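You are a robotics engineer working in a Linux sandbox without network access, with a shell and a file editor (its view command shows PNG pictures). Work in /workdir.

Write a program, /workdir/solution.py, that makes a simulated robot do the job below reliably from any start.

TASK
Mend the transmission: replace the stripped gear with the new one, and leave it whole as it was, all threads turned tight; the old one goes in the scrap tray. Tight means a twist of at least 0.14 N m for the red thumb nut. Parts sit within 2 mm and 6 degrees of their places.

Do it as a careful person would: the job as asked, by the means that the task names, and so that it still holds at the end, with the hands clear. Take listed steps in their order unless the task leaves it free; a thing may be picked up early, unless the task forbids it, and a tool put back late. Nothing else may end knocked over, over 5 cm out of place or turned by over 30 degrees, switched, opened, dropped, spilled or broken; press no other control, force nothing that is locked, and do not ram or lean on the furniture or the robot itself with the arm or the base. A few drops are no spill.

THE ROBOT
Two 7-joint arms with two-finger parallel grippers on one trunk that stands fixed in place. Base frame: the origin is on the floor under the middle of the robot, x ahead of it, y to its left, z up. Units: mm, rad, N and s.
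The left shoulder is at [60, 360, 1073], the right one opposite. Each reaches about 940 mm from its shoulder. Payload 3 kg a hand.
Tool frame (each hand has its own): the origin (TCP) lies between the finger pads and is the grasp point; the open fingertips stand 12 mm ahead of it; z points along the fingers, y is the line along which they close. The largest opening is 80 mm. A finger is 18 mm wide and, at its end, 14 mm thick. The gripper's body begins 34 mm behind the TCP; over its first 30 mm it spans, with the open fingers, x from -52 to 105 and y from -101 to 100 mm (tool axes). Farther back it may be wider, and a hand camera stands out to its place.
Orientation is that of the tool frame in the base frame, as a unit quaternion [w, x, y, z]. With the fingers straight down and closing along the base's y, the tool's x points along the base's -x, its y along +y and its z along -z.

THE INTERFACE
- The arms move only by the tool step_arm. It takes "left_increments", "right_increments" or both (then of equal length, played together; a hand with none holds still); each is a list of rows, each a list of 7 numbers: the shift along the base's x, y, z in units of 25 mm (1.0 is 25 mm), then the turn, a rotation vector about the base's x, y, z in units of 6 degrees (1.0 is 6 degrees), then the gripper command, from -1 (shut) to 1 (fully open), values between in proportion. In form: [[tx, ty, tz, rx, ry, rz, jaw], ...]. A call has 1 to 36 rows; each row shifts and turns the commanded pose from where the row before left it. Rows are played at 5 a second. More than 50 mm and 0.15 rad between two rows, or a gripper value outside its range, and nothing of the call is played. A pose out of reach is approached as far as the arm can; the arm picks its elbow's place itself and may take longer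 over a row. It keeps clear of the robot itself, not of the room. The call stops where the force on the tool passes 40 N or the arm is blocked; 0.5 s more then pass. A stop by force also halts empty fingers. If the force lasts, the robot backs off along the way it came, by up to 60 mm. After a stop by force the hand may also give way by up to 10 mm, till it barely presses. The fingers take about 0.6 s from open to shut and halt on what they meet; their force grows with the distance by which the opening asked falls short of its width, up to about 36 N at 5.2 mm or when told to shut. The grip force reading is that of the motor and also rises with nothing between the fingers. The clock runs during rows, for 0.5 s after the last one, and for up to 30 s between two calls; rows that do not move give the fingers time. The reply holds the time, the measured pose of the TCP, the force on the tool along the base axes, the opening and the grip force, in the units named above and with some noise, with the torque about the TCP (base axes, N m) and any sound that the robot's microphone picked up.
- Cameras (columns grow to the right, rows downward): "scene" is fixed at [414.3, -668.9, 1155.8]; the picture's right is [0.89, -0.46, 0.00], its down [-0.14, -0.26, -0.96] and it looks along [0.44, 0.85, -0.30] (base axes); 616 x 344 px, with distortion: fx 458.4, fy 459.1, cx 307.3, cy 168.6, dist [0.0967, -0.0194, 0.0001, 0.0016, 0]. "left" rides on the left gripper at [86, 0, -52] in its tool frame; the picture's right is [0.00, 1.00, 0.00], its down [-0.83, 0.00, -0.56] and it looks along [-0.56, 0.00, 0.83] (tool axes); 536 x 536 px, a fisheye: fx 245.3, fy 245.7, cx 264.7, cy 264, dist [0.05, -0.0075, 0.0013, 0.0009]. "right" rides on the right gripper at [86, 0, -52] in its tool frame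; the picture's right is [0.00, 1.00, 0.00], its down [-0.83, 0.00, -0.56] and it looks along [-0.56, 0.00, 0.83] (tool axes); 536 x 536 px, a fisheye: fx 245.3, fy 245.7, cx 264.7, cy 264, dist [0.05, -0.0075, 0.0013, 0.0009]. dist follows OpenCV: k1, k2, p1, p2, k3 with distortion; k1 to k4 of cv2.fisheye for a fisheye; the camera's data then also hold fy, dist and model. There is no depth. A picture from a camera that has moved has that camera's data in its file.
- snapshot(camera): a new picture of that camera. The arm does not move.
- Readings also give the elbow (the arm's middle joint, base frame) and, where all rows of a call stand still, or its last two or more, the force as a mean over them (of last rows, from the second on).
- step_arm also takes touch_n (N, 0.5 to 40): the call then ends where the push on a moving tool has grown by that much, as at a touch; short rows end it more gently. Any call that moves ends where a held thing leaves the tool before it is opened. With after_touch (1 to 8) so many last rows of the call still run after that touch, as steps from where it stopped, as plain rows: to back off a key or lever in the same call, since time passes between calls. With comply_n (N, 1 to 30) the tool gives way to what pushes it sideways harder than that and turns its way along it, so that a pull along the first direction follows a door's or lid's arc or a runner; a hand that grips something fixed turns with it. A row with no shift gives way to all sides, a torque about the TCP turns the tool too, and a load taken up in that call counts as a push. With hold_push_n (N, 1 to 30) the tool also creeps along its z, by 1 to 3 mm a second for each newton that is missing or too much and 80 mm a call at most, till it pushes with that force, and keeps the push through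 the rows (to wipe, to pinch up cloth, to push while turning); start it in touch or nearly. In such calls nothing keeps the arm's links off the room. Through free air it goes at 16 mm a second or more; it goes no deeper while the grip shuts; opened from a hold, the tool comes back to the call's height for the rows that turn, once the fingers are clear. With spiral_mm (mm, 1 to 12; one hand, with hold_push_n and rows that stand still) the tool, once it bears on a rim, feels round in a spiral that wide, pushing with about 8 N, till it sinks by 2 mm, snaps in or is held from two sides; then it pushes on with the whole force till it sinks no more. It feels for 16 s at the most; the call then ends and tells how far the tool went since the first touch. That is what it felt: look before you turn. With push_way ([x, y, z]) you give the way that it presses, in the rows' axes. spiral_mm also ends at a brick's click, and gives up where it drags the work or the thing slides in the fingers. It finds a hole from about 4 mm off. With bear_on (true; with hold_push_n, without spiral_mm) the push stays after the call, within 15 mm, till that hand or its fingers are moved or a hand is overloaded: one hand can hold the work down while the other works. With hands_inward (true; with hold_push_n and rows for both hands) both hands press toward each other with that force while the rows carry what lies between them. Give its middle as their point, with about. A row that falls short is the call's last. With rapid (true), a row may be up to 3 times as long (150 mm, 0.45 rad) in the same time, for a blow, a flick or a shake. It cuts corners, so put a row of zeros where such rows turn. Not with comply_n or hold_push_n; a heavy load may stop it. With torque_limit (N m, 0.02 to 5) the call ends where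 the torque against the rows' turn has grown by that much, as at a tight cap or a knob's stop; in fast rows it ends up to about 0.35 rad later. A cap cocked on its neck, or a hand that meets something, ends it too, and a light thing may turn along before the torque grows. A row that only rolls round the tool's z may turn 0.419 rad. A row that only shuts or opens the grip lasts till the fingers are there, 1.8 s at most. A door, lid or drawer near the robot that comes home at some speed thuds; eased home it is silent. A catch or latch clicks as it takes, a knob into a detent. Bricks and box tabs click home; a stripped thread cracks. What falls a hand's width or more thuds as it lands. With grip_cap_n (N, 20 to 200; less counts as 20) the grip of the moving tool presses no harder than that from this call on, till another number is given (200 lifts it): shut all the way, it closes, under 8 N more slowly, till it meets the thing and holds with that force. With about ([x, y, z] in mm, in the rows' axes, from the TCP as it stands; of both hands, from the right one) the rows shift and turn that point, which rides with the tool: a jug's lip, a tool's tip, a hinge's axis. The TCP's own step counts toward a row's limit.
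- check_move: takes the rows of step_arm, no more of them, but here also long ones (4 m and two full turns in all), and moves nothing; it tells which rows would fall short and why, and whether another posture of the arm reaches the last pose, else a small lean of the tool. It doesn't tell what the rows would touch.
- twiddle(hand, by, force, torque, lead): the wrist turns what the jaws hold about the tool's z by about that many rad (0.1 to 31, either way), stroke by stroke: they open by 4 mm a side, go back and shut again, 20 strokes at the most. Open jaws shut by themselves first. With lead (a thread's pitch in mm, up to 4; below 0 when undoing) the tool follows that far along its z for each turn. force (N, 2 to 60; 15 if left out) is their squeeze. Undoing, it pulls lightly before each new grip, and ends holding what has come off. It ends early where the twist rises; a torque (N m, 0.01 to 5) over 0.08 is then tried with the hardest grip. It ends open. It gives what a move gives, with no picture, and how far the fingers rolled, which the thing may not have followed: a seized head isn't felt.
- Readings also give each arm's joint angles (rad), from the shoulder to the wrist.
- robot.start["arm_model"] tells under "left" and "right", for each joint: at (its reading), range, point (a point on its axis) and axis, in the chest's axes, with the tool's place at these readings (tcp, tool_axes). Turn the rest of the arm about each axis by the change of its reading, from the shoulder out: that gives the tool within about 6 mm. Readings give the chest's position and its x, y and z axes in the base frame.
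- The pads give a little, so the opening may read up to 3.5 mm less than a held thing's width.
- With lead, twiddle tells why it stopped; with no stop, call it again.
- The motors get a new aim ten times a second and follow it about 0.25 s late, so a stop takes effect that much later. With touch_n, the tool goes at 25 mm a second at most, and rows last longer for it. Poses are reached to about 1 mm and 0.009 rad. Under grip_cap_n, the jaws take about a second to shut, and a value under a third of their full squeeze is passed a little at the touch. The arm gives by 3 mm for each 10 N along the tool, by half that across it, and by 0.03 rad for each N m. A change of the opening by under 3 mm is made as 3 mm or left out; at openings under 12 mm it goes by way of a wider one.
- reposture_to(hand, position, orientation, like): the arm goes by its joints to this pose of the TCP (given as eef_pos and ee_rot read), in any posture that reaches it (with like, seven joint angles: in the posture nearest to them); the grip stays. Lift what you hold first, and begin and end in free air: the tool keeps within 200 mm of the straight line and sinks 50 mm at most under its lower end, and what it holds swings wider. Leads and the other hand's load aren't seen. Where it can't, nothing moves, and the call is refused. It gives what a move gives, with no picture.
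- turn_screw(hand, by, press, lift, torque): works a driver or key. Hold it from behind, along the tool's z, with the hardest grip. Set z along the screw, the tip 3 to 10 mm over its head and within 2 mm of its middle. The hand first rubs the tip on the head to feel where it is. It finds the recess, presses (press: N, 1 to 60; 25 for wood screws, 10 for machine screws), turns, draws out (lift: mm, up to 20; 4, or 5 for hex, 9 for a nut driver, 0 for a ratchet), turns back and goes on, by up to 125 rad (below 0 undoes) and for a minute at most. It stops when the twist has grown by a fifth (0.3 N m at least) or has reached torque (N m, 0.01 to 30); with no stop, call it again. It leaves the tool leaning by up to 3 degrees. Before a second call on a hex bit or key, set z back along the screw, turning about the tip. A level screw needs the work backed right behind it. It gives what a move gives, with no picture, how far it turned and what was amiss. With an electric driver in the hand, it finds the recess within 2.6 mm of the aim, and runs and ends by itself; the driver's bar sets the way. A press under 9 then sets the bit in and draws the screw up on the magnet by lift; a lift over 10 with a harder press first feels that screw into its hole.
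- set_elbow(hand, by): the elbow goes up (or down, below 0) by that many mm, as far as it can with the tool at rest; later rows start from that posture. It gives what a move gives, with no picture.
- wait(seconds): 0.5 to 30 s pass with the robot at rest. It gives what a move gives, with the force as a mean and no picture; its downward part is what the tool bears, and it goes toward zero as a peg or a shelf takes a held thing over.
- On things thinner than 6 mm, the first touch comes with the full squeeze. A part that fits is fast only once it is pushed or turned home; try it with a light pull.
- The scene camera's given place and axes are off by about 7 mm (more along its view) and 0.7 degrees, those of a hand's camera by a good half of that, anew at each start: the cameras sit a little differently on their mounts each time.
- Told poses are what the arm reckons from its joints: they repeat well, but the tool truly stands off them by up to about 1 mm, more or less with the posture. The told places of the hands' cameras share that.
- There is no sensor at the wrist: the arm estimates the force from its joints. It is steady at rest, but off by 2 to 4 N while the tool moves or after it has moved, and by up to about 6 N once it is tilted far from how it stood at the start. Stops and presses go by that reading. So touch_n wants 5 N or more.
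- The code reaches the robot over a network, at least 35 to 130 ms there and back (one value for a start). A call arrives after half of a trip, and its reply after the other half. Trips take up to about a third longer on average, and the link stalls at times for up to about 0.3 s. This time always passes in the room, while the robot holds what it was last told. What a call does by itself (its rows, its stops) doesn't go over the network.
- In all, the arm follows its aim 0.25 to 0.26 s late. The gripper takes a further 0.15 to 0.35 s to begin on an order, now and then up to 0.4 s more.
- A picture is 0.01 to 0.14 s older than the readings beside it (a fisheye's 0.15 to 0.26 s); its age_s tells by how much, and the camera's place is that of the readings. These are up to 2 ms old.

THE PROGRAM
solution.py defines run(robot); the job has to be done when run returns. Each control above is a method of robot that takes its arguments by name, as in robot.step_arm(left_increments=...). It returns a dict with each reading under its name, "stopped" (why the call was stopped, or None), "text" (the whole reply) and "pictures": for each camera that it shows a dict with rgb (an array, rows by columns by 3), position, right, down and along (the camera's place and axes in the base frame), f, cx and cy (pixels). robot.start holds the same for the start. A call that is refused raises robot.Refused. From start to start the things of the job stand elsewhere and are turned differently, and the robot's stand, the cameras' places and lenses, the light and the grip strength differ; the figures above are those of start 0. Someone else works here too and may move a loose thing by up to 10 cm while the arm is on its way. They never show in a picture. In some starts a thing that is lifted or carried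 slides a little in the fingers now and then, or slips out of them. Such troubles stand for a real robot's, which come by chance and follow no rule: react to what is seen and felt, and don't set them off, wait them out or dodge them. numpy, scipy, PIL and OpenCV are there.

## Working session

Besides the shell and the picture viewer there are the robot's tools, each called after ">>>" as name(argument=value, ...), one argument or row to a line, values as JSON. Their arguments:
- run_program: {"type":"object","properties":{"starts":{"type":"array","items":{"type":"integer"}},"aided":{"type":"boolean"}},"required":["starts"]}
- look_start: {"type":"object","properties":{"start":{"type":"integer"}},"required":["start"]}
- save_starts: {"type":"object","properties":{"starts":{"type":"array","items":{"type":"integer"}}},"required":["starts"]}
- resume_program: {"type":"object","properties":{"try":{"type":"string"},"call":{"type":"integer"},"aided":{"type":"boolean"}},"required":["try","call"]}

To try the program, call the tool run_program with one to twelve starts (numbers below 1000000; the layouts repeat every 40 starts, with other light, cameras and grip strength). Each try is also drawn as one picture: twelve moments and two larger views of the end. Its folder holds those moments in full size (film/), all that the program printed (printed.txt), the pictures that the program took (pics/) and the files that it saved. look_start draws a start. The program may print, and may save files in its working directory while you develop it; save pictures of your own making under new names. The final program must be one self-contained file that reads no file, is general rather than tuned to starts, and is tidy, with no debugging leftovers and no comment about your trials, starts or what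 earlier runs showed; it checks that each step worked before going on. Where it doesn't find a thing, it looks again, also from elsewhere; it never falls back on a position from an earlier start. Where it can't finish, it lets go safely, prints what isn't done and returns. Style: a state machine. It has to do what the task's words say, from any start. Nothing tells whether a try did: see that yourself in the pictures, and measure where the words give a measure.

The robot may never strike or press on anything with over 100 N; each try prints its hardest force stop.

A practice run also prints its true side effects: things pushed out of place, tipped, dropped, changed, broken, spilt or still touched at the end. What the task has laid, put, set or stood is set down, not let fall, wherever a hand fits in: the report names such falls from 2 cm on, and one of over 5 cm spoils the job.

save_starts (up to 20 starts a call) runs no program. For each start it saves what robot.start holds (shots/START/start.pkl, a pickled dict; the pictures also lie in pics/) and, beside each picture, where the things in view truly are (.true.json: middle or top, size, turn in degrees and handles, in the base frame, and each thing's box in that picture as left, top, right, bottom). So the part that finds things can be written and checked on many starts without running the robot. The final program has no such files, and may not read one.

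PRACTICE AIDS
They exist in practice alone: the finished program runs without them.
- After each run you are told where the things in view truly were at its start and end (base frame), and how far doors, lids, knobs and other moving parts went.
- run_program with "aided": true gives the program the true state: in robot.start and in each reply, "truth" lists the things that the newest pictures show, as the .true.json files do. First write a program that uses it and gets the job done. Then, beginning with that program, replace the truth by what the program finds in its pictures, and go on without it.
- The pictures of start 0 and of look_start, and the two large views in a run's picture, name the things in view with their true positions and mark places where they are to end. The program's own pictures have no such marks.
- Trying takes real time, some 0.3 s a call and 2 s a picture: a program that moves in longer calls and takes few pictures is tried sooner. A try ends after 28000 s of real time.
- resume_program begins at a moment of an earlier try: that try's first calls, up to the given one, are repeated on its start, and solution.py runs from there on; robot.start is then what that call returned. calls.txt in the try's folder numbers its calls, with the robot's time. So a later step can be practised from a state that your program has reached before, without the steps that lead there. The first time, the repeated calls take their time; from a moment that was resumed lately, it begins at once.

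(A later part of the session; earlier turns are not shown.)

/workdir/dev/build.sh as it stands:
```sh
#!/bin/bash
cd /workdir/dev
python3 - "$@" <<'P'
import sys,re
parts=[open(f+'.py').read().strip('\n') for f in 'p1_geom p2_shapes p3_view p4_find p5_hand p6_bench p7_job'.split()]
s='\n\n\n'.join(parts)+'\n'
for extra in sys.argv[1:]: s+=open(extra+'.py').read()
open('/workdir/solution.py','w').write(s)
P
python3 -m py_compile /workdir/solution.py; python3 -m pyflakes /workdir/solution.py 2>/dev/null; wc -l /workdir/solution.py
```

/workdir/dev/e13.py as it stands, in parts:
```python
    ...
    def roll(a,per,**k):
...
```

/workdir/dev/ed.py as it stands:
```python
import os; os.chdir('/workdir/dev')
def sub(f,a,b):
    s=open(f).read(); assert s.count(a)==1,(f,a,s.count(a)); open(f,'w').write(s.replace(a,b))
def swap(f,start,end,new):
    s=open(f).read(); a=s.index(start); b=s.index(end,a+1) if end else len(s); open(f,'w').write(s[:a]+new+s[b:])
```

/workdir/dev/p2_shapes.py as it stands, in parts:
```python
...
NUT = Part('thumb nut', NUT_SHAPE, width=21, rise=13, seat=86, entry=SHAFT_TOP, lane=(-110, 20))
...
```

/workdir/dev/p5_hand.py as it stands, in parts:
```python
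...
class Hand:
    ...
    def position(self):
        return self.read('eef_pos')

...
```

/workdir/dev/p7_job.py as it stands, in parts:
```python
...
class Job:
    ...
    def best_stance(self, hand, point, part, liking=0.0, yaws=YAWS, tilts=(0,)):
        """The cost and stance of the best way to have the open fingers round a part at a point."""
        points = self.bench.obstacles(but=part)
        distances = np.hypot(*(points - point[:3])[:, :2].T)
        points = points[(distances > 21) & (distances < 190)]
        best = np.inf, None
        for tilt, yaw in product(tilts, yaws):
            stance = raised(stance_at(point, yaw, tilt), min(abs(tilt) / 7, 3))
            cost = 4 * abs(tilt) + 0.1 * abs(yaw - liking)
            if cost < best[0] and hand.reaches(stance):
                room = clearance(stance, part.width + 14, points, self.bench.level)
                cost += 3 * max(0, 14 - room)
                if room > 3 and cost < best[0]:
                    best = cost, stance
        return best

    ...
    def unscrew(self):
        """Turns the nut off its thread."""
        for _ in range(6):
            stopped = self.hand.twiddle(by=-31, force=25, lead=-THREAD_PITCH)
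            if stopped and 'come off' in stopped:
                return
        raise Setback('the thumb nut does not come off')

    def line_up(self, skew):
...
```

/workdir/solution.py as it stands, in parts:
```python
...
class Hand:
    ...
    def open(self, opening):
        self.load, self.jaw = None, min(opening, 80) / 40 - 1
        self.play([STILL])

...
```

>>> run_program(
  starts=[0,7],
  aided=true,
)

```text
start 0: the program ran to its end; ended at 387 s after 128 calls; force stops 0; side effects: none; picture: runs/023_start0/film.png
truly, at the start (base frame, mm): new gear middle [800.0, -130.0, 759.0], turned -90.0 degrees; pressure plate middle [785.0, 50.0, 828.0], turned -90.0 degrees; red thumb nut middle [785.0, 50.0, 841.0], turned -90.0 degrees; clear gear hood middle [785.0, 40.0, 828.0], turned -90.0 degrees; stripped gear middle [785.0, 50.0, 818.0], turned -90.0 degrees; spur scrap top [800.0, 245.0, 752.0], turned -90.0 degrees; scrap tray middle [800.0, 245.0, 760.0], turned -90.0 degrees; transmission middle [785.0, 52.0, 797.0], turned -90.0 degrees; repair board middle [790.0, 50.0, 753.0], turned -90.0 degrees
truly, at the end (base frame, mm): new gear middle [800.0, -130.0, 759.0], turned -90.0 degrees; pressure plate middle [675.0, -33.0, 754.0], turned -89.0 degrees; red thumb nut middle [676.0, 30.0, 755.0], turned -97.0 degrees; clear gear hood middle [687.0, 157.0, 774.0], turned -90.0 degrees; stripped gear middle [785.0, 50.0, 818.0], turned -90.0 degrees; spur scrap top [800.0, 245.0, 752.0], turned -90.0 degrees
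While taking off the thumb nut: the thumb nut does not come to rest where it should.
While putting the stripped gear in the scrap tray: no hand gets at the stripped gear.
While putting the stripped gear in the scrap tray: no hand gets at the stripped gear.
While putting the stripped gear in the scrap tray: no hand gets at the stripped gear.
While putting the stripped gear in the scrap tray: no hand gets at the stripped gear.
While putting the stripped gear in the scrap tray: no hand gets at the stripped gear.
Not done: putting the stripped gear in the scrap tray; fitting the new gear; fitting the pressure plate; screwing on the thumb nut; tightening the thumb nut; fitting the hood; the last check.

start 7: the program ran to its end; ended at 387 s after 133 calls; force stops 0; side effects: none; picture: runs/023_start7/film.png
truly, at the start (base frame, mm): new gear middle [750.0, -330.0, 759.0], turned -90.0 degrees; pressure plate middle [735.0, -150.0, 828.0], turned -90.0 degrees; red thumb nut middle [735.0, -150.0, 841.0], turned -90.0 degrees; clear gear hood middle [735.0, -160.0, 828.0], turned -90.0 degrees; stripped gear middle [735.0, -150.0, 818.0], turned -90.0 degrees; spur scrap top [750.0, 45.0, 752.0], turned -90.0 degrees; scrap tray middle [750.0, 45.0, 760.0], turned -90.0 degrees; transmission middle [735.0, -148.0, 797.0], turned -90.0 degrees; repair board middle [740.0, -150.0, 753.0], turned -90.0 degrees
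truly, at the end (base frame, mm): new gear middle [750.0, -330.0, 759.0], turned -90.0 degrees; pressure plate middle [636.0, -65.0, 754.0], turned -104.0 degrees; red thumb nut middle [626.0, -130.0, 755.0], turned 90.0 degrees; clear gear hood middle [638.0, -274.0, 774.0], turned -89.0 degrees; stripped gear middle [735.0, -150.0, 818.0], turned -90.0 degrees; spur scrap top [750.0, 45.0, 752.0], turned -90.0 degrees; transmission middle [735.0, -148.0, 797.0], turned -90.0 degrees
While taking off the thumb nut: the thumb nut does not come to rest where it should.
While putting the stripped gear in the scrap tray: no hand gets at the stripped gear.
While putting the stripped gear in the scrap tray: no hand gets at the stripped gear.
While putting the stripped gear in the scrap tray: no hand gets at the stripped gear.
While putting the stripped gear in the scrap tray: no hand gets at the stripped gear.
While putting the stripped gear in the scrap tray: no hand gets at the stripped gear.
Not done: putting the stripped gear in the scrap tray; fitting the new gear; fitting the pressure plate; screwing on the thumb nut; tightening the thumb nut; fitting the hood; the last check.
```

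```bash
cd /workdir; cut -c1-220 runs/023_start0/log.txt | head -90
```

```text
  0     0  > survey
  1     1   > circle_board
 19    30    cal left [ 1.7  1.7 -7.2 -0.3  0.3  0.1] [789.3  51.4 750.8  -0. ]
 19    30    search box 300 True [784.1  50.9 750.8   0.5] pic 5
 19    30    search tray 300 True [799.8 246.7 750.8   0. ] pic 5
 19    30    search new 300 True [ 799.5 -129.7  757.8   -0.4] pic 5
 24    56    level 748.0
 24    56    cal left [ 1.6  0.2 -4.8 -0.3  0.3  0.1] [789.3  51.5 748.    0. ]
 24    56  > hood_off
 24    56   > reach_for hood [784.1  50.9 748.    0.5]
 28    59     located hood True [784.5  50.9 802.    0.2] err [-0.5  0.9  0.   0.2] pic 6
 31    62     located hood True [784.1  50.9 802.    0.5] err [-0.9  0.9  0.   0.5] pic 7
 35    67    at left [784.3  51.1 847.   -0.    0.1] part-tcp [  0.7  -1.1 -45. ]
 35    67   > take_hold hood
 36    69    ** HEARD pop
 38    72   > lay_aside [784.1  50.9 748.    0.5]
 41    75    > set_down [686.1 165.9 793.2   0.    0. ]
 47    87      located hood True [685.9 167.2 748.    0.2] err [-1.1  0.2  0.   0.2] pic 9
 48    89  > nut_off
 48    89   > reach_for nut [784.1  50.9 748.    0.5]
 52    92     located nut True [784.5  51.2 834.    0. ] err [-0.5  1.2  0.  -0. ] pic 10
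 55    95     located nut True [784.5  51.1 834.    0.1] err [-0.5  1.1  0.  -0. ] pic 11
 60   101    at left [784.6  51.2 847.    0.3  -0.1] part-tcp [  0.4  -1.2 -13. ]
 61   177      twiddle {'hand': 'left', 'by': -31, 'force': 25, 'lead': -1.0} [784.7  50.  850.3  80.   -0.4] F [-0.9  1.5  0.5] Tz -0.3 -17.104 None nut [   0.    0.   88. -102.]
 62   251      twiddle {'hand': 'left', 'by': -31, 'force': 25, 'lead': -1.0} [785.   50.6 853.2  79.9   0. ] F [-0.7 -0.1 -0.2] Tz -0.18 -15.708 None nut [ 0.  0. 91. 76.]
 63   282      twiddle {'hand': 'left', 'by': -31, 'force': 25, 'lead': -1.0} [785.1  50.3 859.3  80.    0.3] F [ 0.   1.  -0.1] Tz -0.21 -6.283 it has come off its thread and is still held nut [ 0.  0. 97. 74.]
 63   282   > take_hold nut
 65   286   > lay_aside [784.1  50.9 748.    0.5]
 68   290    > set_down [674.5  31.1 773.3   0.    0. ]
 70   298     !! SETBACK the thumb nut does not come to rest where it should | hand [674.6  31.6 765.5  -0.   -0.1] | None
 70   298  > recover
 71   300   > lay_aside [784.5  51.1 748.    0.1]
 71   300    > set_down [674.5  31.1 773.3   0.    0. ]
 73   308     !! SETBACK the thumb nut does not come to rest where it should | hand [674.7  31.1 764.8  -0.    0.1] | None
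 73   308   > let_go
 76   312  > nut_off
 76   312   > reach_for nut [784.5  51.1 748.    0.1]
 80   315     located nut True [673.9  31.8 748.  -79.9] err [-1.1  0.8  0.  -0. ] pic 13
 83   321     located nut True [674.1  31.5 748.  -79.9] err [-0.9  0.5  0.  -0. ] pic 14
 87   326    at left [673.4  31.5 760.3  -0.   -0.1] part-tcp [  1.6  -0.5 -12.3]
 87   326   > take_hold nut
 90   331   > lay_aside [784.5  51.1 748.    0.1]
 90   331    > set_down [674.5  31.1 760.7   0.    0. ]
 96   342      located nut True [675.3  31.5 748.  -79.9] err [-0.7  1.5  0.  -0. ] pic 15
 97   344  > plate_off
 97   344   > reach_for plate [784.5  51.1 748.    0.1]
101   348     located plate True [783.9  51.1 822.    0.3] err [-1.1  1.1  0.  -0. ] pic 16
104   351     located plate True [784.3  51.3 822.   -0.1] err [-0.7  1.3  0.  -0. ] pic 17
108   356    at left [784.4  51.4 838.4  -0.2  -0.1] part-tcp [  0.6  -1.4 -16.4]
108   356   > take_hold plate
111   360   > lay_aside [784.5  51.1 748.    0.1]
114   363    > set_down [674.3 -33.7 764.5   0.    0. ]
120   374      located plate True [674.6 -32.5 748.    0.6] err [-0.4  0.5  0.  -0. ] pic 19
121   376  > gear_out
121   376   > reach_for old [799.8 246.7 748. ]
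121   376    !! SETBACK no hand gets at the stripped gear | hand [674.3 -33.1 879.8   0.5  -0.2] | None
121   376  > recover
122   378  > gear_out
122   378   > reach_for old [799.8 246.7 748. ]
122   378    !! SETBACK no hand gets at the stripped gear | hand [674.3 -33.1 879.8   0.5  -0.2] | None
122   378  > recover
123   379  > gear_out
123   379   > reach_for old [799.8 246.7 748. ]
123   379    !! SETBACK no hand gets at the stripped gear | hand [674.3 -33.1 879.8   0.5  -0.2] | None
123   379  > recover
124   380  > gear_out
124   380   > reach_for old [799.8 246.7 748. ]
124   380    !! SETBACK no hand gets at the stripped gear | hand [674.3 -33.1 879.8   0.5  -0.2] | None
124   380  > recover
125   381  > gear_out
125   381   > reach_for old [799.8 246.7 748. ]
125   381    !! SETBACK no hand gets at the stripped gear | hand [674.3 -33.1 879.8   0.5  -0.2] | None
125   381  > recover
128   387  END cpu 17 {'new': array([  15., -180.,    7.,    0.]), 'plate': array([-110.,  -83.,    0.,    1.]), 'nut': array([-109.,  -20.,    0.,   -7.]), 'hood': array([-98., 117.,   0.,   0.]), 'old': array([ 0.,  0.
```

```bash
cd /workdir/dev; python3 - <<'P'
from ed import *
sub('p7_job.py','(distances > 21) &','(distances > max(21, part.width / 2 + 1)) &')
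sub('p7_job.py','''in stopped:
                return
''','''in stopped:
                self.bench.mounted[NUT] = self.hand.position[2] - self.bench.level - NUT.rise - 3
                return
''')
P
./build.sh hook
```

```text
1375 /workdir/solution.py
```

>>> run_program(
  starts=[0,7,13,4],
  aided=true,
)

```text
start 0: the program ran to its end; ended at 966 s after 487 calls; force stops 0; side effects: none; picture: runs/024_start0/film.png
truly, at the start (base frame, mm): new gear middle [800.0, -130.0, 759.0], turned -90.0 degrees; pressure plate middle [785.0, 50.0, 828.0], turned -90.0 degrees; red thumb nut middle [785.0, 50.0, 841.0], turned -90.0 degrees; clear gear hood middle [785.0, 40.0, 828.0], turned -90.0 degrees; stripped gear middle [785.0, 50.0, 818.0], turned -90.0 degrees; spur scrap top [800.0, 245.0, 752.0], turned -90.0 degrees; scrap tray middle [800.0, 245.0, 760.0], turned -90.0 degrees; transmission middle [785.0, 52.0, 797.0], turned -90.0 degrees; repair board middle [790.0, 50.0, 753.0], turned -90.0 degrees
truly, at the end (base frame, mm): new gear middle [782.0, 50.0, 818.0], turned -152.0 degrees; pressure plate middle [782.0, 50.0, 828.0], turned -93.0 degrees; red thumb nut middle [782.0, 51.0, 841.0], turned -177.0 degrees; clear gear hood middle [782.0, 41.0, 828.0], turned -90.0 degrees; stripped gear middle [800.0, 245.0, 756.0], turned -44.0 degrees; spur scrap top [800.0, 245.0, 752.0], turned -90.0 degrees
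While fitting the new gear: the new gear does not line up with the shaft.
The transmission is mended, and the stripped gear is in the scrap tray.

start 7: the program ran to its end; ended at 1092 s after 576 calls; force stops 0; side effects: none; picture: runs/024_start7/film.png
truly, at the start (base frame, mm): new gear middle [750.0, -330.0, 759.0], turned -90.0 degrees; pressure plate middle [735.0, -150.0, 828.0], turned -90.0 degrees; red thumb nut middle [735.0, -150.0, 841.0], turned -90.0 degrees; clear gear hood middle [735.0, -160.0, 828.0], turned -90.0 degrees; stripped gear middle [735.0, -150.0, 818.0], turned -90.0 degrees; spur scrap top [750.0, 45.0, 752.0], turned -90.0 degrees; scrap tray middle [750.0, 45.0, 760.0], turned -90.0 degrees; transmission middle [735.0, -148.0, 797.0], turned -90.0 degrees; repair board middle [740.0, -150.0, 753.0], turned -90.0 degrees
truly, at the end (base frame, mm): new gear middle [735.0, -151.0, 818.0], turned -37.0 degrees; pressure plate middle [734.0, -152.0, 828.0], turned -101.0 degrees; red thumb nut middle [734.0, -151.0, 841.0], turned 9.0 degrees; clear gear hood middle [734.0, -161.0, 828.0], turned -94.0 degrees; stripped gear middle [748.0, 42.0, 756.0], turned -74.0 degrees; spur scrap top [750.0, 45.0, 752.0], turned -90.0 degrees; transmission middle [735.0, -149.0, 797.0], turned -94.0 degrees
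While tightening the thumb nut: the thumb nut does not get tight.
While tightening the thumb nut: the thumb nut does not get tight.
The transmission is mended, and the stripped gear is in the scrap tray.

start 13: the program ran to its end; ended at 901 s after 436 calls; force stops 0; side effects: none; picture: runs/024_start13/film.png
truly, at the start (base frame, mm): new gear middle [800.0, -330.0, 759.0], turned -90.0 degrees; pressure plate middle [785.0, -150.0, 828.0], turned -90.0 degrees; red thumb nut middle [785.0, -150.0, 841.0], turned -90.0 degrees; clear gear hood middle [785.0, -160.0, 828.0], turned -90.0 degrees; stripped gear middle [785.0, -150.0, 818.0], turned -90.0 degrees; spur scrap top [800.0, 45.0, 752.0], turned -90.0 degrees; scrap tray middle [800.0, 45.0, 760.0], turned -90.0 degrees; transmission middle [785.0, -148.0, 797.0], turned -90.0 degrees
truly, at the end (base frame, mm): new gear middle [784.0, -151.0, 818.0], turned 88.0 degrees; pressure plate middle [784.0, -151.0, 828.0], turned -93.0 degrees; red thumb nut middle [784.0, -151.0, 841.0], turned -85.0 degrees; clear gear hood middle [784.0, -160.0, 828.0], turned -90.0 degrees; stripped gear middle [790.0, 45.0, 756.0], turned -45.0 degrees; spur scrap top [800.0, 45.0, 752.0], turned -90.0 degrees
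The transmission is mended, and the stripped gear is in the scrap tray.

start 4: the program ran to its end; ended at 1041 s after 523 calls; force stops 0; side effects: none; picture: runs/024_start4/film.png
truly, at the start (base frame, mm): new gear middle [800.0, -230.0, 759.0], turned -90.0 degrees; pressure plate middle [785.0, -50.0, 828.0], turned -90.0 degrees; red thumb nut middle [785.0, -50.0, 841.0], turned -90.0 degrees; clear gear hood middle [785.0, -60.0, 828.0], turned -90.0 degrees; stripped gear middle [785.0, -50.0, 818.0], turned -90.0 degrees; spur scrap top [800.0, 145.0, 752.0], turned -90.0 degrees; transmission middle [785.0, -48.0, 797.0], turned -90.0 degrees; repair board middle [790.0, -50.0, 753.0], turned -90.0 degrees; scrap tray middle [800.0, 145.0, 760.0], turned -90.0 degrees
truly, at the end (base frame, mm): new gear middle [785.0, -51.0, 818.0], turned 149.0 degrees; pressure plate middle [785.0, -51.0, 828.0], turned -93.0 degrees; red thumb nut middle [785.0, -51.0, 841.0], turned 34.0 degrees; clear gear hood middle [785.0, -61.0, 828.0], turned -90.0 degrees; stripped gear middle [802.0, 148.0, 756.0], turned 166.0 degrees; spur scrap top [800.0, 145.0, 752.0], turned -90.0 degrees
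While fitting the new gear: the new gear does not line up with the shaft.
While fitting the new gear: the new gear does not line up with the shaft.
The transmission is mended, and the stripped gear is in the scrap tray.
```

```bash
cd /workdir; sed -n '/> gear_out/,$p' runs/024_start0/log.txt | cut -c1-210
```

```text
107   341  > gear_out
107   341   > reach_for old [799.8 246.9 748.4]
111   346     located old True [785.   51.4 814.4   0.4] err [ 0.   0.4  0.4 -0.6] pic 18
114   350     located old True [785.   51.5 814.4   0.3] err [-0.   0.5  0.4 -0.7] pic 19
121   356    at left [784.8  52.2 827.3 -74.6  -0.1] part-tcp [  0.2  -1.2 -13.3]
121   356   > take_hold old
127   365    located tray True [799.  246.2 748.4  -0.1] err [-1.   1.2  0.4 -0.1] pic 20
127   365   > set_down [799.  246.2 765.3 -30.    0. ]
133   376     located old True [799.7 246.5 752.4  46.2] err [-0.3  1.5  0.4  0.2] pic 21
134   378  > gear_in
134   378   > reach_for new [785.   51.5 846.4]
136   383    > circle_board
154   411     cal right [ 0.5  0.1  4.7 -0.2  0.1  0. ] [791.   50.3 748.4  -0.4]
158   415     located new True [ 800.9 -130.2  755.4   -0.2] err [ 0.9 -0.2  0.4 -0.2] pic 28
161   421     located new True [ 800.6 -130.3  755.4    0.3] err [ 0.6 -0.3  0.4  0.3] pic 29
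168   428    at right [ 800.4 -130.5  768.9   -0.     0.1] part-tcp [ -0.4   0.5 -13.9]
168   428   > take_hold new
171   433   > lay_aside [785.   51.5 846.4]
174   436    > set_down [ 675.  -101.5  761.7  -45.     0. ]
180   448      located new True [ 675.7 -101.1  748.4  -45.6] err [ 0.7 -0.1  0.4 -1.6] pic 31
181   450   > reach_for new [785.   51.5 846.4]
187   461     located new True [674.8 -99.7 748.4 -46. ] err [-0.2  1.3  0.4 -2. ] pic 32
190   467     located new True [ 674.9 -100.2  748.4  -46.1] err [-0.1  0.8  0.4 -2.1] pic 33
197   474    at left [ 674.5 -100.8  760.6  -45.1    0.1] part-tcp [  0.5  -0.2 -12.6]
197   474   > take_hold new
200   480   > line_up 0
203   485     located box True [784.   52.  748.4   0.5] err [-1.   1.   0.4  0.5] pic 34
203   485     load [ -1.2   0.7 -11.8  -2.8] rel err [-0.  -0.6  0.4 -4.2]
210   491     located box True [783.9  52.2 748.4   0.5] err [-1.1  1.2  0.4  0.5] pic 35
210   491     load [ -1.3   0.8 -11.5  -0.6] rel err [-0.6 -1.2  0.8 -1.7]
216   496     located box True [783.7  52.  748.4   0.5] err [-1.3  1.   0.4  0.5] pic 36
216   496     load [ -1.9   0.7 -11.7   2. ] rel err [-1.  -0.5  1.   1.2]
222   501     located box True [784.   51.9 748.4   0.6] err [-1.   0.9  0.4  0.6] pic 37
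222   501     load [ -1.2   0.5 -11.3   0.5] rel err [-0.3 -0.5  0.7 -0.6]
228   506     located box True [783.8  51.9 748.4   0.5] err [-1.2  0.9  0.4  0.5] pic 38
228   506     load [ -1.6   0.6 -11.4   0.3] rel err [-0.3 -0.7  1.1 -0.5]
234   510     located box True [783.7  51.9 748.4   0.6] err [-1.3  0.9  0.4  0.6] pic 39
234   510     load [ -1.6   0.2 -11.5  -1.7] rel err [-0.6 -0.3  0.9 -3. ]
234   510    !! SETBACK the new gear does not line up with the shaft | hand [785.7  52.3 860.8  60.3   0.2] | None
234   510  > recover
235   512   > lay_aside [783.7  51.9 748.4   0.6]
238   517    > set_down [685.7 -89.1 760.6 -45.    0. ]
244   529      located new True [685.4 -87.9 748.4 -44.7] err [-0.6  1.1  0.4  0.3] pic 41
246   532  > gear_in
246   532   > reach_for new [783.7  51.9 846.4]
250   535     located new True [684.9 -87.8 748.4 -44.6] err [-1.1  1.2  0.4  0.4] pic 42
253   541     located new True [685.6 -88.  748.4 -44.9] err [-0.4  1.   0.4  0.1] pic 43
260   548    at left [685.7 -88.3 761.8 -45.   -0.2] part-tcp [  0.3  -0.7 -13.8]
260   548   > take_hold new
263   554   > line_up 0
266   557     located box True [784.7  51.6 748.4   0.2] err [-0.3  0.6  0.4  0.2] pic 44
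266   557     load [  0.1   0.8 -12.8   1.6] rel err [0.4 0.7 0.2 1. ]
273   564     located box True [784.8  51.5 748.4   0.3] err [-0.2  0.5  0.4  0.3] pic 45
273   564     load [ -0.1   0.8 -12.5   0.5] rel err [-0.5  0.9  0.8 -0.4]
273   564   > slide_on [784.9  50.7 862.6 -60.2   0. ] 66
279   573       step_arm {'hold_push_n': 10} [785.4  51.  827.7 -60.1  -0.3] F [-5.4  2.5  8.8] Tz -0.28 None None nut [-73. -69.   0.  -1.]
280   574    slid True over rest 0.2 shift [0.5 0.3] F [-3.   1.8  3.4]
280   574   > leave_mounted new
284   578     located box True [785.1  51.5 748.4   0.3] err [0.1 0.5 0.4 0.3] pic 46
284   578     height new 65.76
284   578  > plate_on
284   578   > reach_for plate [785.1  51.5 846.4]
288   584     located plate True [673.5 -31.5 748.4  -0.1] err [-0.5  1.5  0.4 -0. ] pic 47
291   589     located plate True [674.  -31.5 748.4  -0.1] err [0.  1.5 0.4 0. ] pic 48
297   595    at left [674.2 -31.4 765.1  -0.1   0.1] part-tcp [ -0.2  -1.6 -17.1]
297   595   > take_hold plate
300   600   > line_up 0
303   603     located box True [784.2  52.  748.4   0.6] err [-0.8  1.   0.4  0.6] pic 49
303   603     load [  0.8   1.3 -17.2   0. ] rel err [ 1.3  0.2 -0.4 -0.6]
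310   609     located box True [784.6  52.1 748.4   0.4] err [-0.4  1.1  0.4  0.4] pic 50
310   609     load [  0.5   1.8 -16.9   0. ] rel err [ 0.1  0.7 -0.7 -0.4]
316   614     located box True [784.7  51.9 748.4   0.3] err [-0.3  0.9  0.4  0.3] pic 51
316   614     load [  0.6   1.4 -17.1   0. ] rel err [ 0.   0.7 -0.1 -0.3]
316   614   > slide_on [784.1  50.5 866.2   0.    0. ] 74
321   623    slid True over rest -0.2 shift [ 0.7 -0.2] F [0.3 1.1 1.8]
321   623   > leave_mounted plate
325   627     located box True [784.3  52.  748.4   0.4] err [-0.7  1.   0.4  0.4] pic 52
325   627     height plate 73.85
325   627  > nut_on
325   627   > reach_for nut [784.3  52.  846.4]
329   631     located nut True [711.3 -17.1 748.4 -80.8] err [-0.7  0.9  0.4 -0. ] pic 53
332   637     located nut True [711.2 -17.1 748.4 -80.8] err [-0.8  0.9  0.4  0. ] pic 54
339   644    at left [711.1 -17.4 761.1  30.   -0.1] part-tcp [  0.9  -0.6 -13.1]
339   644   > take_hold nut
342   649   > line_up 0
345   652     located box True [784.2  51.9 748.4   0.7] err [-0.8  0.9  0.4  0.7] pic 55
345   652     load [  -0.1    1.1  -12.9 -110.8] rel err [ 0.1  0.9  0.4 -0.7]
352   658     located box True [784.5  51.9 748.4   0.5] err [-0.5  0.9  0.4  0.5] pic 56
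352   658     load [   0.6    1.1  -13.  -110.8] rel err [ 0.9 -0.1 -0.4 -0.5]
357   662     located box True [784.2  51.9 748.4   0.4] err [-0.8  0.9  0.4  0.4] pic 57
357   662     load [   0.2    1.3  -13.1 -110.8] rel err [ 0.6  0.2 -0.3 -0.4]
357   662   > slide_on [784.   50.6 862.2   0.    0. ] 92
362   667    slid True over rest -0.1 shift [0.5 0.2] F [-1.9  1.8  6.2]
363   731      twiddle {'hand': 'left', 'by': 31, 'force': 20, 'lead': 1.0, 'torque': 0.1} [ 784.6   50.1  849.  -220.5    0.9] F [-0.7  0.6  1.6] Tz -0.04 19.548 None nut [  0.   0.  89. -69.]
364   793      twiddle {'hand': 'left', 'by': 31, 'force': 20, 'lead': 1.0, 'torque': 0.1} [ 784.5   50.5  846.2 -221.     1.1] F [-0.9  0.5  1.4] Tz -0.01 15.708 None nut [  0.   0.  86. 117.]
365   820      twiddle {'hand': 'left', 'by': 31, 'force': 20, 'lead': 1.0, 'torque': 0.1} [ 784.2   50.   846.2 -150.8    0.4] F [-0.8 -0.1 -0.4] Tz -0.16 2.915 the twist at the wrist rose to the torque asked 
365   820   > leave_mounted nut
369   823     located box True [783.3  49.9 748.4  -0.7] err [-0.7  0.9  0.4  0.3] pic 58
369   823     height nut 85.00
369   823  > tighten
369   823   > reach_for nut [783.3  49.9 748.4  -0.7]
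373   830     located nut True [783.2  50.6 834.4  -0.4] err [-0.8  1.6  0.4 -0. ] pic 59
376   833     located nut True [783.1  50.9 834.4  -0.4] err [-0.9  1.9  0.4  0. ] pic 60
383   840    at left [782.4  50.9 846.   -0.   -0.3] part-tcp [  1.6  -1.9 -12. ]
385   843      step_arm {'hold_push_n': 10} [782.2  50.5 847.5 -11.4  -0.3] F [-7.1  1.5 10.7] Tz -0.13 None None nut [  0.  -0.  86. -55.]
392   851      step_arm {'hold_push_n': 10} [783.6  50.2 845.9 -11.7  -0.7] F [-4.5  0.6 10.8] Tz -0.06 None None nut [  0.  -0.  86. -57.]
397   857      step_arm {'hold_push_n': 10} [782.8  50.4 845.8 -12.3  -0.4] F [-1.6 -1.7  9.3] Tz -0.27 None None nut [  0.  -0.  86. -60.]
402   864      step_arm {'hold_push_n': 10} [783.3  50.2 845.5 -11.7  -0.2] F [-3.4 -2.6  9.8] Tz -0.05 None None nut [  0.  -0.  86. -65.]
409   872      step_arm {'hold_push_n': 10} [782.5  50.2 845.3 -11.5  -0.1] F [-6.  -0.6  9.3] Tz 0.02 None None nut [  0.  -0.  86. -77.]
416   880      step_arm {'hold_push_n': 10} [783.1  50.  845.8 -11.4  -0.6] F [-3.  -1.3 10.4] Tz -0.18 None None nut [  0.  -0.  86. -84.]
423   888      step_arm {'hold_push_n': 10} [783.   50.2 845.8 -11.6  -0.4] F [-2.6  0.3  8.7] Tz -0.03 None None nut [  0.  -0.  86. -85.]
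430   896      step_arm {'hold_push_n': 10} [783.9  50.5 845.4 -11.2  -0.5] F [-5.2 -1.1 10.7] Tz 0.07 None None nut [  0.  -0.  86. -85.]
437   905      step_arm {'hold_push_n': 10} [783.3  50.5 846.  -11.4  -0.7] F [-2.5 -1.7  8.7] Tz 0.03 None None nut [  0.  -0.  86. -86.]
439   907   > leave_mounted nut
443   911     located box True [781.4  51.9 748.4  -0.3] err [-0.5  0.9  0.4  0.7] pic 61
443   911     height nut 85.38
443   911  > hood_on
443   911   > reach_for hood [781.4  51.9 846.4]
447   916     located hood True [685.5 168.2 748.4  -1. ] err [-0.7  1.2  0.4  0. ] pic 62
450   920     located hood True [685.5 168.  748.4  -0.7] err [-0.7  1.   0.4  0.3] pic 63
454   925    at left [686.  167.6 793.4  -0.   -0.5] part-tcp [  0.2  -0.6 -45.4]
454   925   > take_hold hood
457   930   > line_up 0
460   934     located box True [781.6  51.9 748.4  -0.4] err [-0.4  0.9  0.4  0.6] pic 64
460   934     load [ -0.6   1.  -45.1  -0.4] rel err [-0.6 -0.1  0.  -0.5]
467   940     located box True [781.3  52.2 748.4  -0.4] err [-0.7  1.2  0.4  0.6] pic 65
467   940     load [ -1.1   1.2 -44.9  -0.8] rel err [-0.6 -0.6 -0.2 -0.4]
467   940   > slide_on [782.3  51.  898.5   0.4   0. ] 55.40
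472   947    slid True over rest -0.0 shift [ 0.3 -0.2] F [-4.3  0.5  6.6]
473   949   ** HEARD snap
473   949      step_arm {'hold_push_n': 26} [782.8  50.7 846.9   0.6  -0.8] F [-11.6   4.6  25.5] Tz 0.0 None None nut [  0.  -0.  86. -86.]
474   950   > leave_mounted hood
479   955     located box True [781.5  51.9 748.4  -0.5] err [-1.5  0.9  0.4  0.5] pic 66
479   955     height hood 54.15
479   955  > inspect
482   958    located tray True [799.  245.7 748.4  -0.1] err [-1.   0.7  0.4 -0.1] pic 67
484   960    located old True [799.3 246.2 752.4  47.7] err [-0.7  1.2  0.4  1.7] pic 68
484   960  > recover
487   966  END cpu 37 {'new': array([ -1.,  -1.,  66., -61.]), 'plate': array([-1., -1., 74., -2.]), 'nut': array([ -1.,  -0.,  86., -86.]), 'hood': array([-1., -0., 54.,  1.]), 'old': array([ 17., 194.,   4., 
```

```bash
cd /workdir; for s in 7 13 4; do echo == $s; sed -n '/> nut_on/,/> hood_on/p' runs/024_start$s/log.txt | grep -E "twiddle|hold_push|SETB|TRUTH|HEARD| at " | sed -e "s/{'hand.*}//" -e "s/step_arm {'hold_push_n': 10}//" -e 's/None None//' | cut -c1-200; done; tail -5 runs/024_start7/calls.txt | cut -c1-600
```

```text
== 7
283   588    at right [ 637.3 -129.   760.2  -14.6    0.1] part-tcp [ -0.3   0.  -12.2]
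300   670      twiddle  [ 734.8 -150.   849.6 -100.7    0.1] F [ 3.5 -0.2  0.4] Tz 0.03 17.453 None nut [   0.    0.   89. -100.]
301   731      twiddle  [ 734.7 -151.1  848.1 -101.6   -0.3] F [1.5 0.1 1.7] Tz -0.05 15.708 None nut [ 0.  0. 86. 81.]
302   768      twiddle  [ 734.5 -150.9  848.    37.8   -0.1] F [ 1.9 -0.3  1.6] Tz 0.06 4.817 the twist at the wrist rose to the torque asked for nut [  0.   0.  86. 172.]
320   785    at right [ 735.7 -150.7  846.8    0.     0.3] part-tcp [ -0.7  -0.3 -12.8]
322   788       [ 735.8 -150.8  846.7  -11.8    0. ] F [-2.3 -3.2  8.6] Tz 0.09  nut [  0.   0.  86. 160.]
328   796       [ 735.8 -151.   846.3  -11.9   -0.2] F [-0.9 -3.8 10.9] Tz 0.0  nut [  0.   0.  86. 152.]
335   804       [ 736.  -151.   846.4  -12.     0.1] F [-0.7 -3.6 10.1] Tz 0.01  nut [  0.   0.  86. 143.]
342   813       [ 735.9 -150.9  846.3  -11.8    0.2] F [ 1.  -3.9  9.4] Tz 0.16  nut [  0.  -0.  86. 133.]
347   819       [ 736.2 -151.   847.2  -11.6    0.1] F [-1.6 -3.6 10.6] Tz 0.17  nut [  0.  -0.  86. 126.]
354   828       [ 736.2 -151.1  846.9  -11.8    0.1] F [ 2.9 -0.4  9.9] Tz 0.14  nut [  0.  -0.  86. 124.]
361   836       [ 736.8 -151.   847.2  -11.2    0.1] F [ 3.3  0.2 10.2] Tz 0.2  nut [  0.  -0.  86. 124.]
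368   844       [ 736.9 -151.   845.9  -11.9   -0. ] F [ 0.2 -1.7 11.8] Tz 0.18  nut [  0.  -0.  86. 123.]
375   852       [ 737.4 -151.1  845.9  -11.5    0.4] F [ 2.6 -0.7  9.6] Tz 0.0  nut [  0.  -0.  86. 123.]
380   859       [ 736.4 -151.5  847.3  -11.8    0.2] F [ 1.7 -3.5  8.8] Tz 0.09  nut [  0.  -0.  86. 122.]
387   867       [ 736.8 -151.3  846.9  -11.4    0.1] F [ 4.1 -3.9 10.2] Tz 0.22  nut [  0.  -0.  86. 122.]
394   876       [ 736.4 -151.3  847.1  -11.3   -0.3] F [ 2.1 -1.9  9.2] Tz 0.23  nut [  0.  -0.  86. 122.]
399   882   !! SETBACK the thumb nut does not get tight | hand [ 735.7 -151.   846.7    0.3    0.2] | None
413   896    at right [ 735.3 -151.   846.6   -0.3   -0.1] part-tcp [ -0.3   0.  -12.6]
415   899       [ 737.  -151.4  846.7  -12.    -0.4] F [ 0.7 -0.7 11.7] Tz 0.24  nut [  0.  -0.  86. 121.]
422   907       [ 736.8 -151.   846.9  -12.1    0.2] F [2.5 0.5 8. ] Tz 0.03  nut [  0.  -0.  86. 121.]
429   916       [ 737.1 -151.4  847.   -12.4   -0.6] F [3.  0.4 9.6] Tz 0.2  nut [  0.  -0.  86. 121.]
436   924       [ 735.8 -150.8  845.8  -12.3   -0.3] F [ 4.3 -0.5 10.7] Tz 0.07  nut [  0.  -0.  86. 120.]
443   932       [ 736.3 -152.   847.   -12.4    0.1] F [ 3.9 -2.2  8.7] Tz 0.07  nut [  0.  -0.  86. 120.]
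450   941       [ 736.8 -152.   845.5  -12.7   -0.3] F [ 1.  -1.7  8.3] Tz -0.05  nut [  0.  -0.  86. 120.]
457   949       [ 736.2 -151.4  846.4  -12.2   -0.5] F [ 0.3 -2.9  9.3] Tz 0.06  nut [  0.1  -0.   86.  119. ]
464   957       [ 737.1 -151.4  846.9  -12.3   -0.6] F [-0.5 -1.8  8.4] Tz 0.13  nut [  0.1  -0.   86.  119. ]
471   966       [ 735.6 -151.2  846.3  -12.5   -0.6] F [ 0.4 -0.5  9.9] Tz -0.07  nut [  0.1  -0.   86.  118. ]
478   974       [ 736.1 -151.6  847.   -12.1   -0.7] F [ 0.6 -3.8  9.7] Tz 0.18  nut [  0.1  -0.   86.  118. ]
485   982       [ 736.1 -151.3  847.   -12.3   -0.5] F [4.2 2.  8.1] Tz 0.13  nut [  0.1  -0.   86.  117. ]
492   990       [ 737.2 -151.7  846.9  -11.9    0. ] F [ 3.2 -3.5  9.9] Tz 0.23  nut [  0.1  -0.   86.  116. ]
497   995   !! SETBACK the thumb nut does not get tight | hand [ 735.  -151.2  846.1   -0.3    0. ] | None
511  1009    at right [ 734.1 -151.3  847.1   -0.2   -0.1] part-tcp [ -0.1   0.3 -13.1]
513  1012       [ 735.  -151.7  846.9  -12.2   -0.4] F [ 2.9  0.6 10.1] Tz 0.03  nut [  0.1  -0.   86.  114. ]
520  1021       [ 735.8 -152.   847.5  -11.8   -0.5] F [ 1.5 -4.   9.3] Tz 0.22  nut [  0.1  -0.   86.  111. ]
527  1029       [ 734.6 -151.7  846.9  -11.6   -0.2] F [ 0.7 -3.  11.9] Tz 0.24  nut [  0.1  -0.   86.  103. ]
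== 13
281   559    at right [ 675.  -130.1  761.1   -0.1    0.5] part-tcp [  0.    0.1 -13.1]
306   585       step_arm {'hold_push_n': 10, 'spiral_mm': 2.5} [ 783.9 -150.7  852.    -0.1    0.2] F [ 1.8 -0.2  0.9] Tz 0.02 None stopped in row 2 (right hand): it sank and bears again, or is held f
308   649      twiddle  [ 783.4 -150.9  853.9 -100.8   -0.2] F [0.  1.6 0.5] Tz -0.17 17.453 None nut [   0.    0.   89. -115.]
309   712      twiddle  [ 783.6 -151.2  852.8  -90.9    0.4] F [0.7 0.9 0.5] Tz -0.08 15.533 None nut [ 0.  0. 87. 75.]
310   758      twiddle  [ 783.5 -151.1  852.9   55.8   -0.6] F [ 0.2  0.4 -2.1] Tz -0.08 6.562 the twist at the wrist rose to the torque asked for nut [ 0. -0. 86. 42.]
328   775    at right [ 785.1 -151.1  846.7   -0.    -0.2] part-tcp [ -1.1   1.1 -12.7]
330   778       [ 785.3 -151.6  846.8  -11.8   -0.4] F [-2.2  0.4  9.9] Tz 0.03  nut [ 0.  0. 86. 32.]
337   785       [ 786.2 -151.8  847.1  -12.1   -0.8] F [-0.4  0.9 10.1] Tz 0.01  nut [ 0.  0. 86. 31.]
344   793       [ 786.1 -151.9  846.9  -12.1   -0.8] F [-0.5 -0.7  7.2] Tz -0.05  nut [ 0.  0. 86. 27.]
351   801       [ 785.7 -152.1  846.9  -12.1   -0.6] F [-1.6 -3.   8.7] Tz 0.1  nut [ 0. -0. 86. 22.]
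358   808       [ 785.2 -151.8  847.2  -11.2   -0.1] F [-7.7 -4.7 11.6] Tz 0.13  nut [ 0. -0. 86. 10.]
365   816       [ 786.7 -152.5  847.   -11.9   -0.3] F [-1.7 -3.3 10.7] Tz 0.13  nut [ 0. -0. 86.  6.]
372   824       [ 786.5 -152.4  846.7  -11.6   -0.2] F [-1.9 -5.1  9.8] Tz 0.16  nut [ 0. -0. 86.  6.]
== 4
394   732    at right [686.  -29.7 761.6 -14.8  -0.1] part-tcp [  1.   -0.3 -13.6]
409   811      twiddle  [784.5 -49.7 849.5 -90.2   0.3] F [ 0.1  0.  -0.1] Tz -0.11 17.279 None nut [  0.   0.  89. -95.]
410   872      twiddle  [784.4 -50.5 846.8 -80.8   0.2] F [-1.5 -1.   0.1] Tz -0.03 15.533 None nut [ 0.  0. 87. 93.]
411   908      twiddle  [784.9 -50.6 846.3  48.7  -0.8] F [ 0.1 -0.4  1. ] Tz -0.28 4.817 the twist at the wrist rose to the torque asked for nut [  0.  -0.  86. 156.]
429   927    at right [785.6 -51.3 848.   -0.1  -0.1] part-tcp [ -0.6   1.3 -14. ]
431   930       [786.6 -50.9 847.6 -12.   -0.3] F [-2.7 -3.7 10.6] Tz 0.01  nut [  0.  -0.  86. 152.]
438   938       [786.3 -50.9 847.5 -11.8  -0.6] F [-3.2 -1.2  9.2] Tz -0.15  nut [  0.   0.  86. 147.]
445   946       [786.  -50.9 847.6 -11.6  -0.5] F [-4.5 -1.1  9. ] Tz 0.01  nut [  0.  -0.  86. 137.]
452   955       [786.  -51.  847.1 -12.1  -0.2] F [-4.9 -1.7 10.2] Tz 0.32  nut [  0.  -0.  86. 126.]
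459   963       [786.7 -50.8 848.2 -11.4  -0.8] F [-0.9 -3.9  9.7] Tz 0.07  nut [  0.  -0.  86. 125.]
466   971       [786.9 -51.7 848.2 -12.1  -0.4] F [-3.3 -3.1  8.2] Tz 0.12  nut [  0.   0.  86. 124.]
572 1084.7 s wait
573 1084.8 s snapshot
574 1086.3 s step_arm
575 1087.7 s step_arm
576 1091.7 s step_arm
```

```bash
cd /workdir; cat > dev/x1.py <<'E'
import numpy as np
from scipy.spatial.transform import Rotation as R
def run(robot):
    side='right'
    def T(r,n): return [t for t in r['truth'] if t['name']==n]
    last={}
    def rep(tag,r):
        for t in r.get('truth') or []: last[t['name']]=t
        q=np.roll(r[side+'_ee_rot'],-1);yaw=(R.from_quat(q)*R.from_quat([0,1,0,0]).inv()).as_euler('ZYX',degrees=True)[0]
        print(tag,'yaw %.2f'%yaw,np.round(r[side+'_eef_pos'],1),'F',r[side+'_ft_force'],'T',r[side+'_torque'],'w',r[side+'_gripper_width'],r[side+'_grasp_force'],'nut',last.get('red thumb nut',{}).get('yaw'),last.get('transmission',{}).get('yaw'),r.get('heard') or '',r['stopped'] or '',file=F)
    F=open('log.txt','w',buffering=1)
    def step(rz,jaw,n=1,still=0,**k): return robot.step_arm(**{side+'_increments':[[0,0,0,0,0,rz/6/n,jaw]]*n+[[0,0,0,0,0,0,jaw]]*still},**k)
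    jaw=robot.start[side+'_gripper_width']/40-1
    for i in range(4): rep('wait',robot.wait(seconds=.5))
    for i in range(3): rep('wait2',robot.wait(seconds=2))
    for i in range(3): rep('still1',step(0,jaw))
    for a in(3,3,-3,-3,-3,3,3,-3,30,3): rep('roll%d'%a,step(a,jaw,1+a//6*(a>0),3));rep('   wait',robot.wait(seconds=1))
    rep('shut',step(0,-1,2,grip_cap_n=200));rep('   wait',robot.wait(seconds=1))
    for i in range(30):
        rep('turn',step(-3,-1,1,4,hold_push_n=10))
        if i%3==2: rep('   wait',robot.wait(seconds=1))
    rep('open',step(0,jaw));rep('   wait',robot.wait(seconds=1))
    print(r['text'] if (r:=robot.wait(seconds=1)) else '',file=F)
E
cp dev/x1.py solution.py
```

```text
(no output)
```

>>> resume_program(
  try="024_start7",
  call=320,
  aided=true,
)

```text
start 7: the program ran to its end; ended at 903 s after 75 calls; force stops 0; side effects: none; picture: runs/025_start7/film.png
truly, at the start (base frame, mm): new gear middle [750.0, -330.0, 759.0], turned -90.0 degrees; pressure plate middle [735.0, -150.0, 828.0], turned -90.0 degrees; red thumb nut middle [735.0, -150.0, 841.0], turned -90.0 degrees; clear gear hood middle [735.0, -160.0, 828.0], turned -90.0 degrees; stripped gear middle [735.0, -150.0, 818.0], turned -90.0 degrees; spur scrap top [750.0, 45.0, 752.0], turned -90.0 degrees; scrap tray middle [750.0, 45.0, 760.0], turned -90.0 degrees; transmission middle [735.0, -148.0, 797.0], turned -90.0 degrees; repair board middle [740.0, -150.0, 753.0], turned -90.0 degrees
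truly, at the end (base frame, mm): new gear middle [736.0, -150.0, 818.0], turned -35.0 degrees; pressure plate middle [737.0, -151.0, 828.0], turned -100.0 degrees; red thumb nut middle [736.0, -150.0, 841.0], turned 11.0 degrees; clear gear hood middle [637.0, -274.0, 774.0], turned -89.0 degrees; stripped gear middle [749.0, 42.0, 756.0], turned -74.0 degrees; spur scrap top [750.0, 45.0, 752.0], turned -90.0 degrees; transmission middle [736.0, -148.0, 797.0], turned -91.0 degrees; repair board middle [740.0, -150.0, 753.0], turned -90.0 degrees; scrap tray middle [750.0, 45.0, 760.0], turned -90.0 degrees; transmission leaflet middle [1062.0, -167.0, 873.0], turned -89.0 degrees
```

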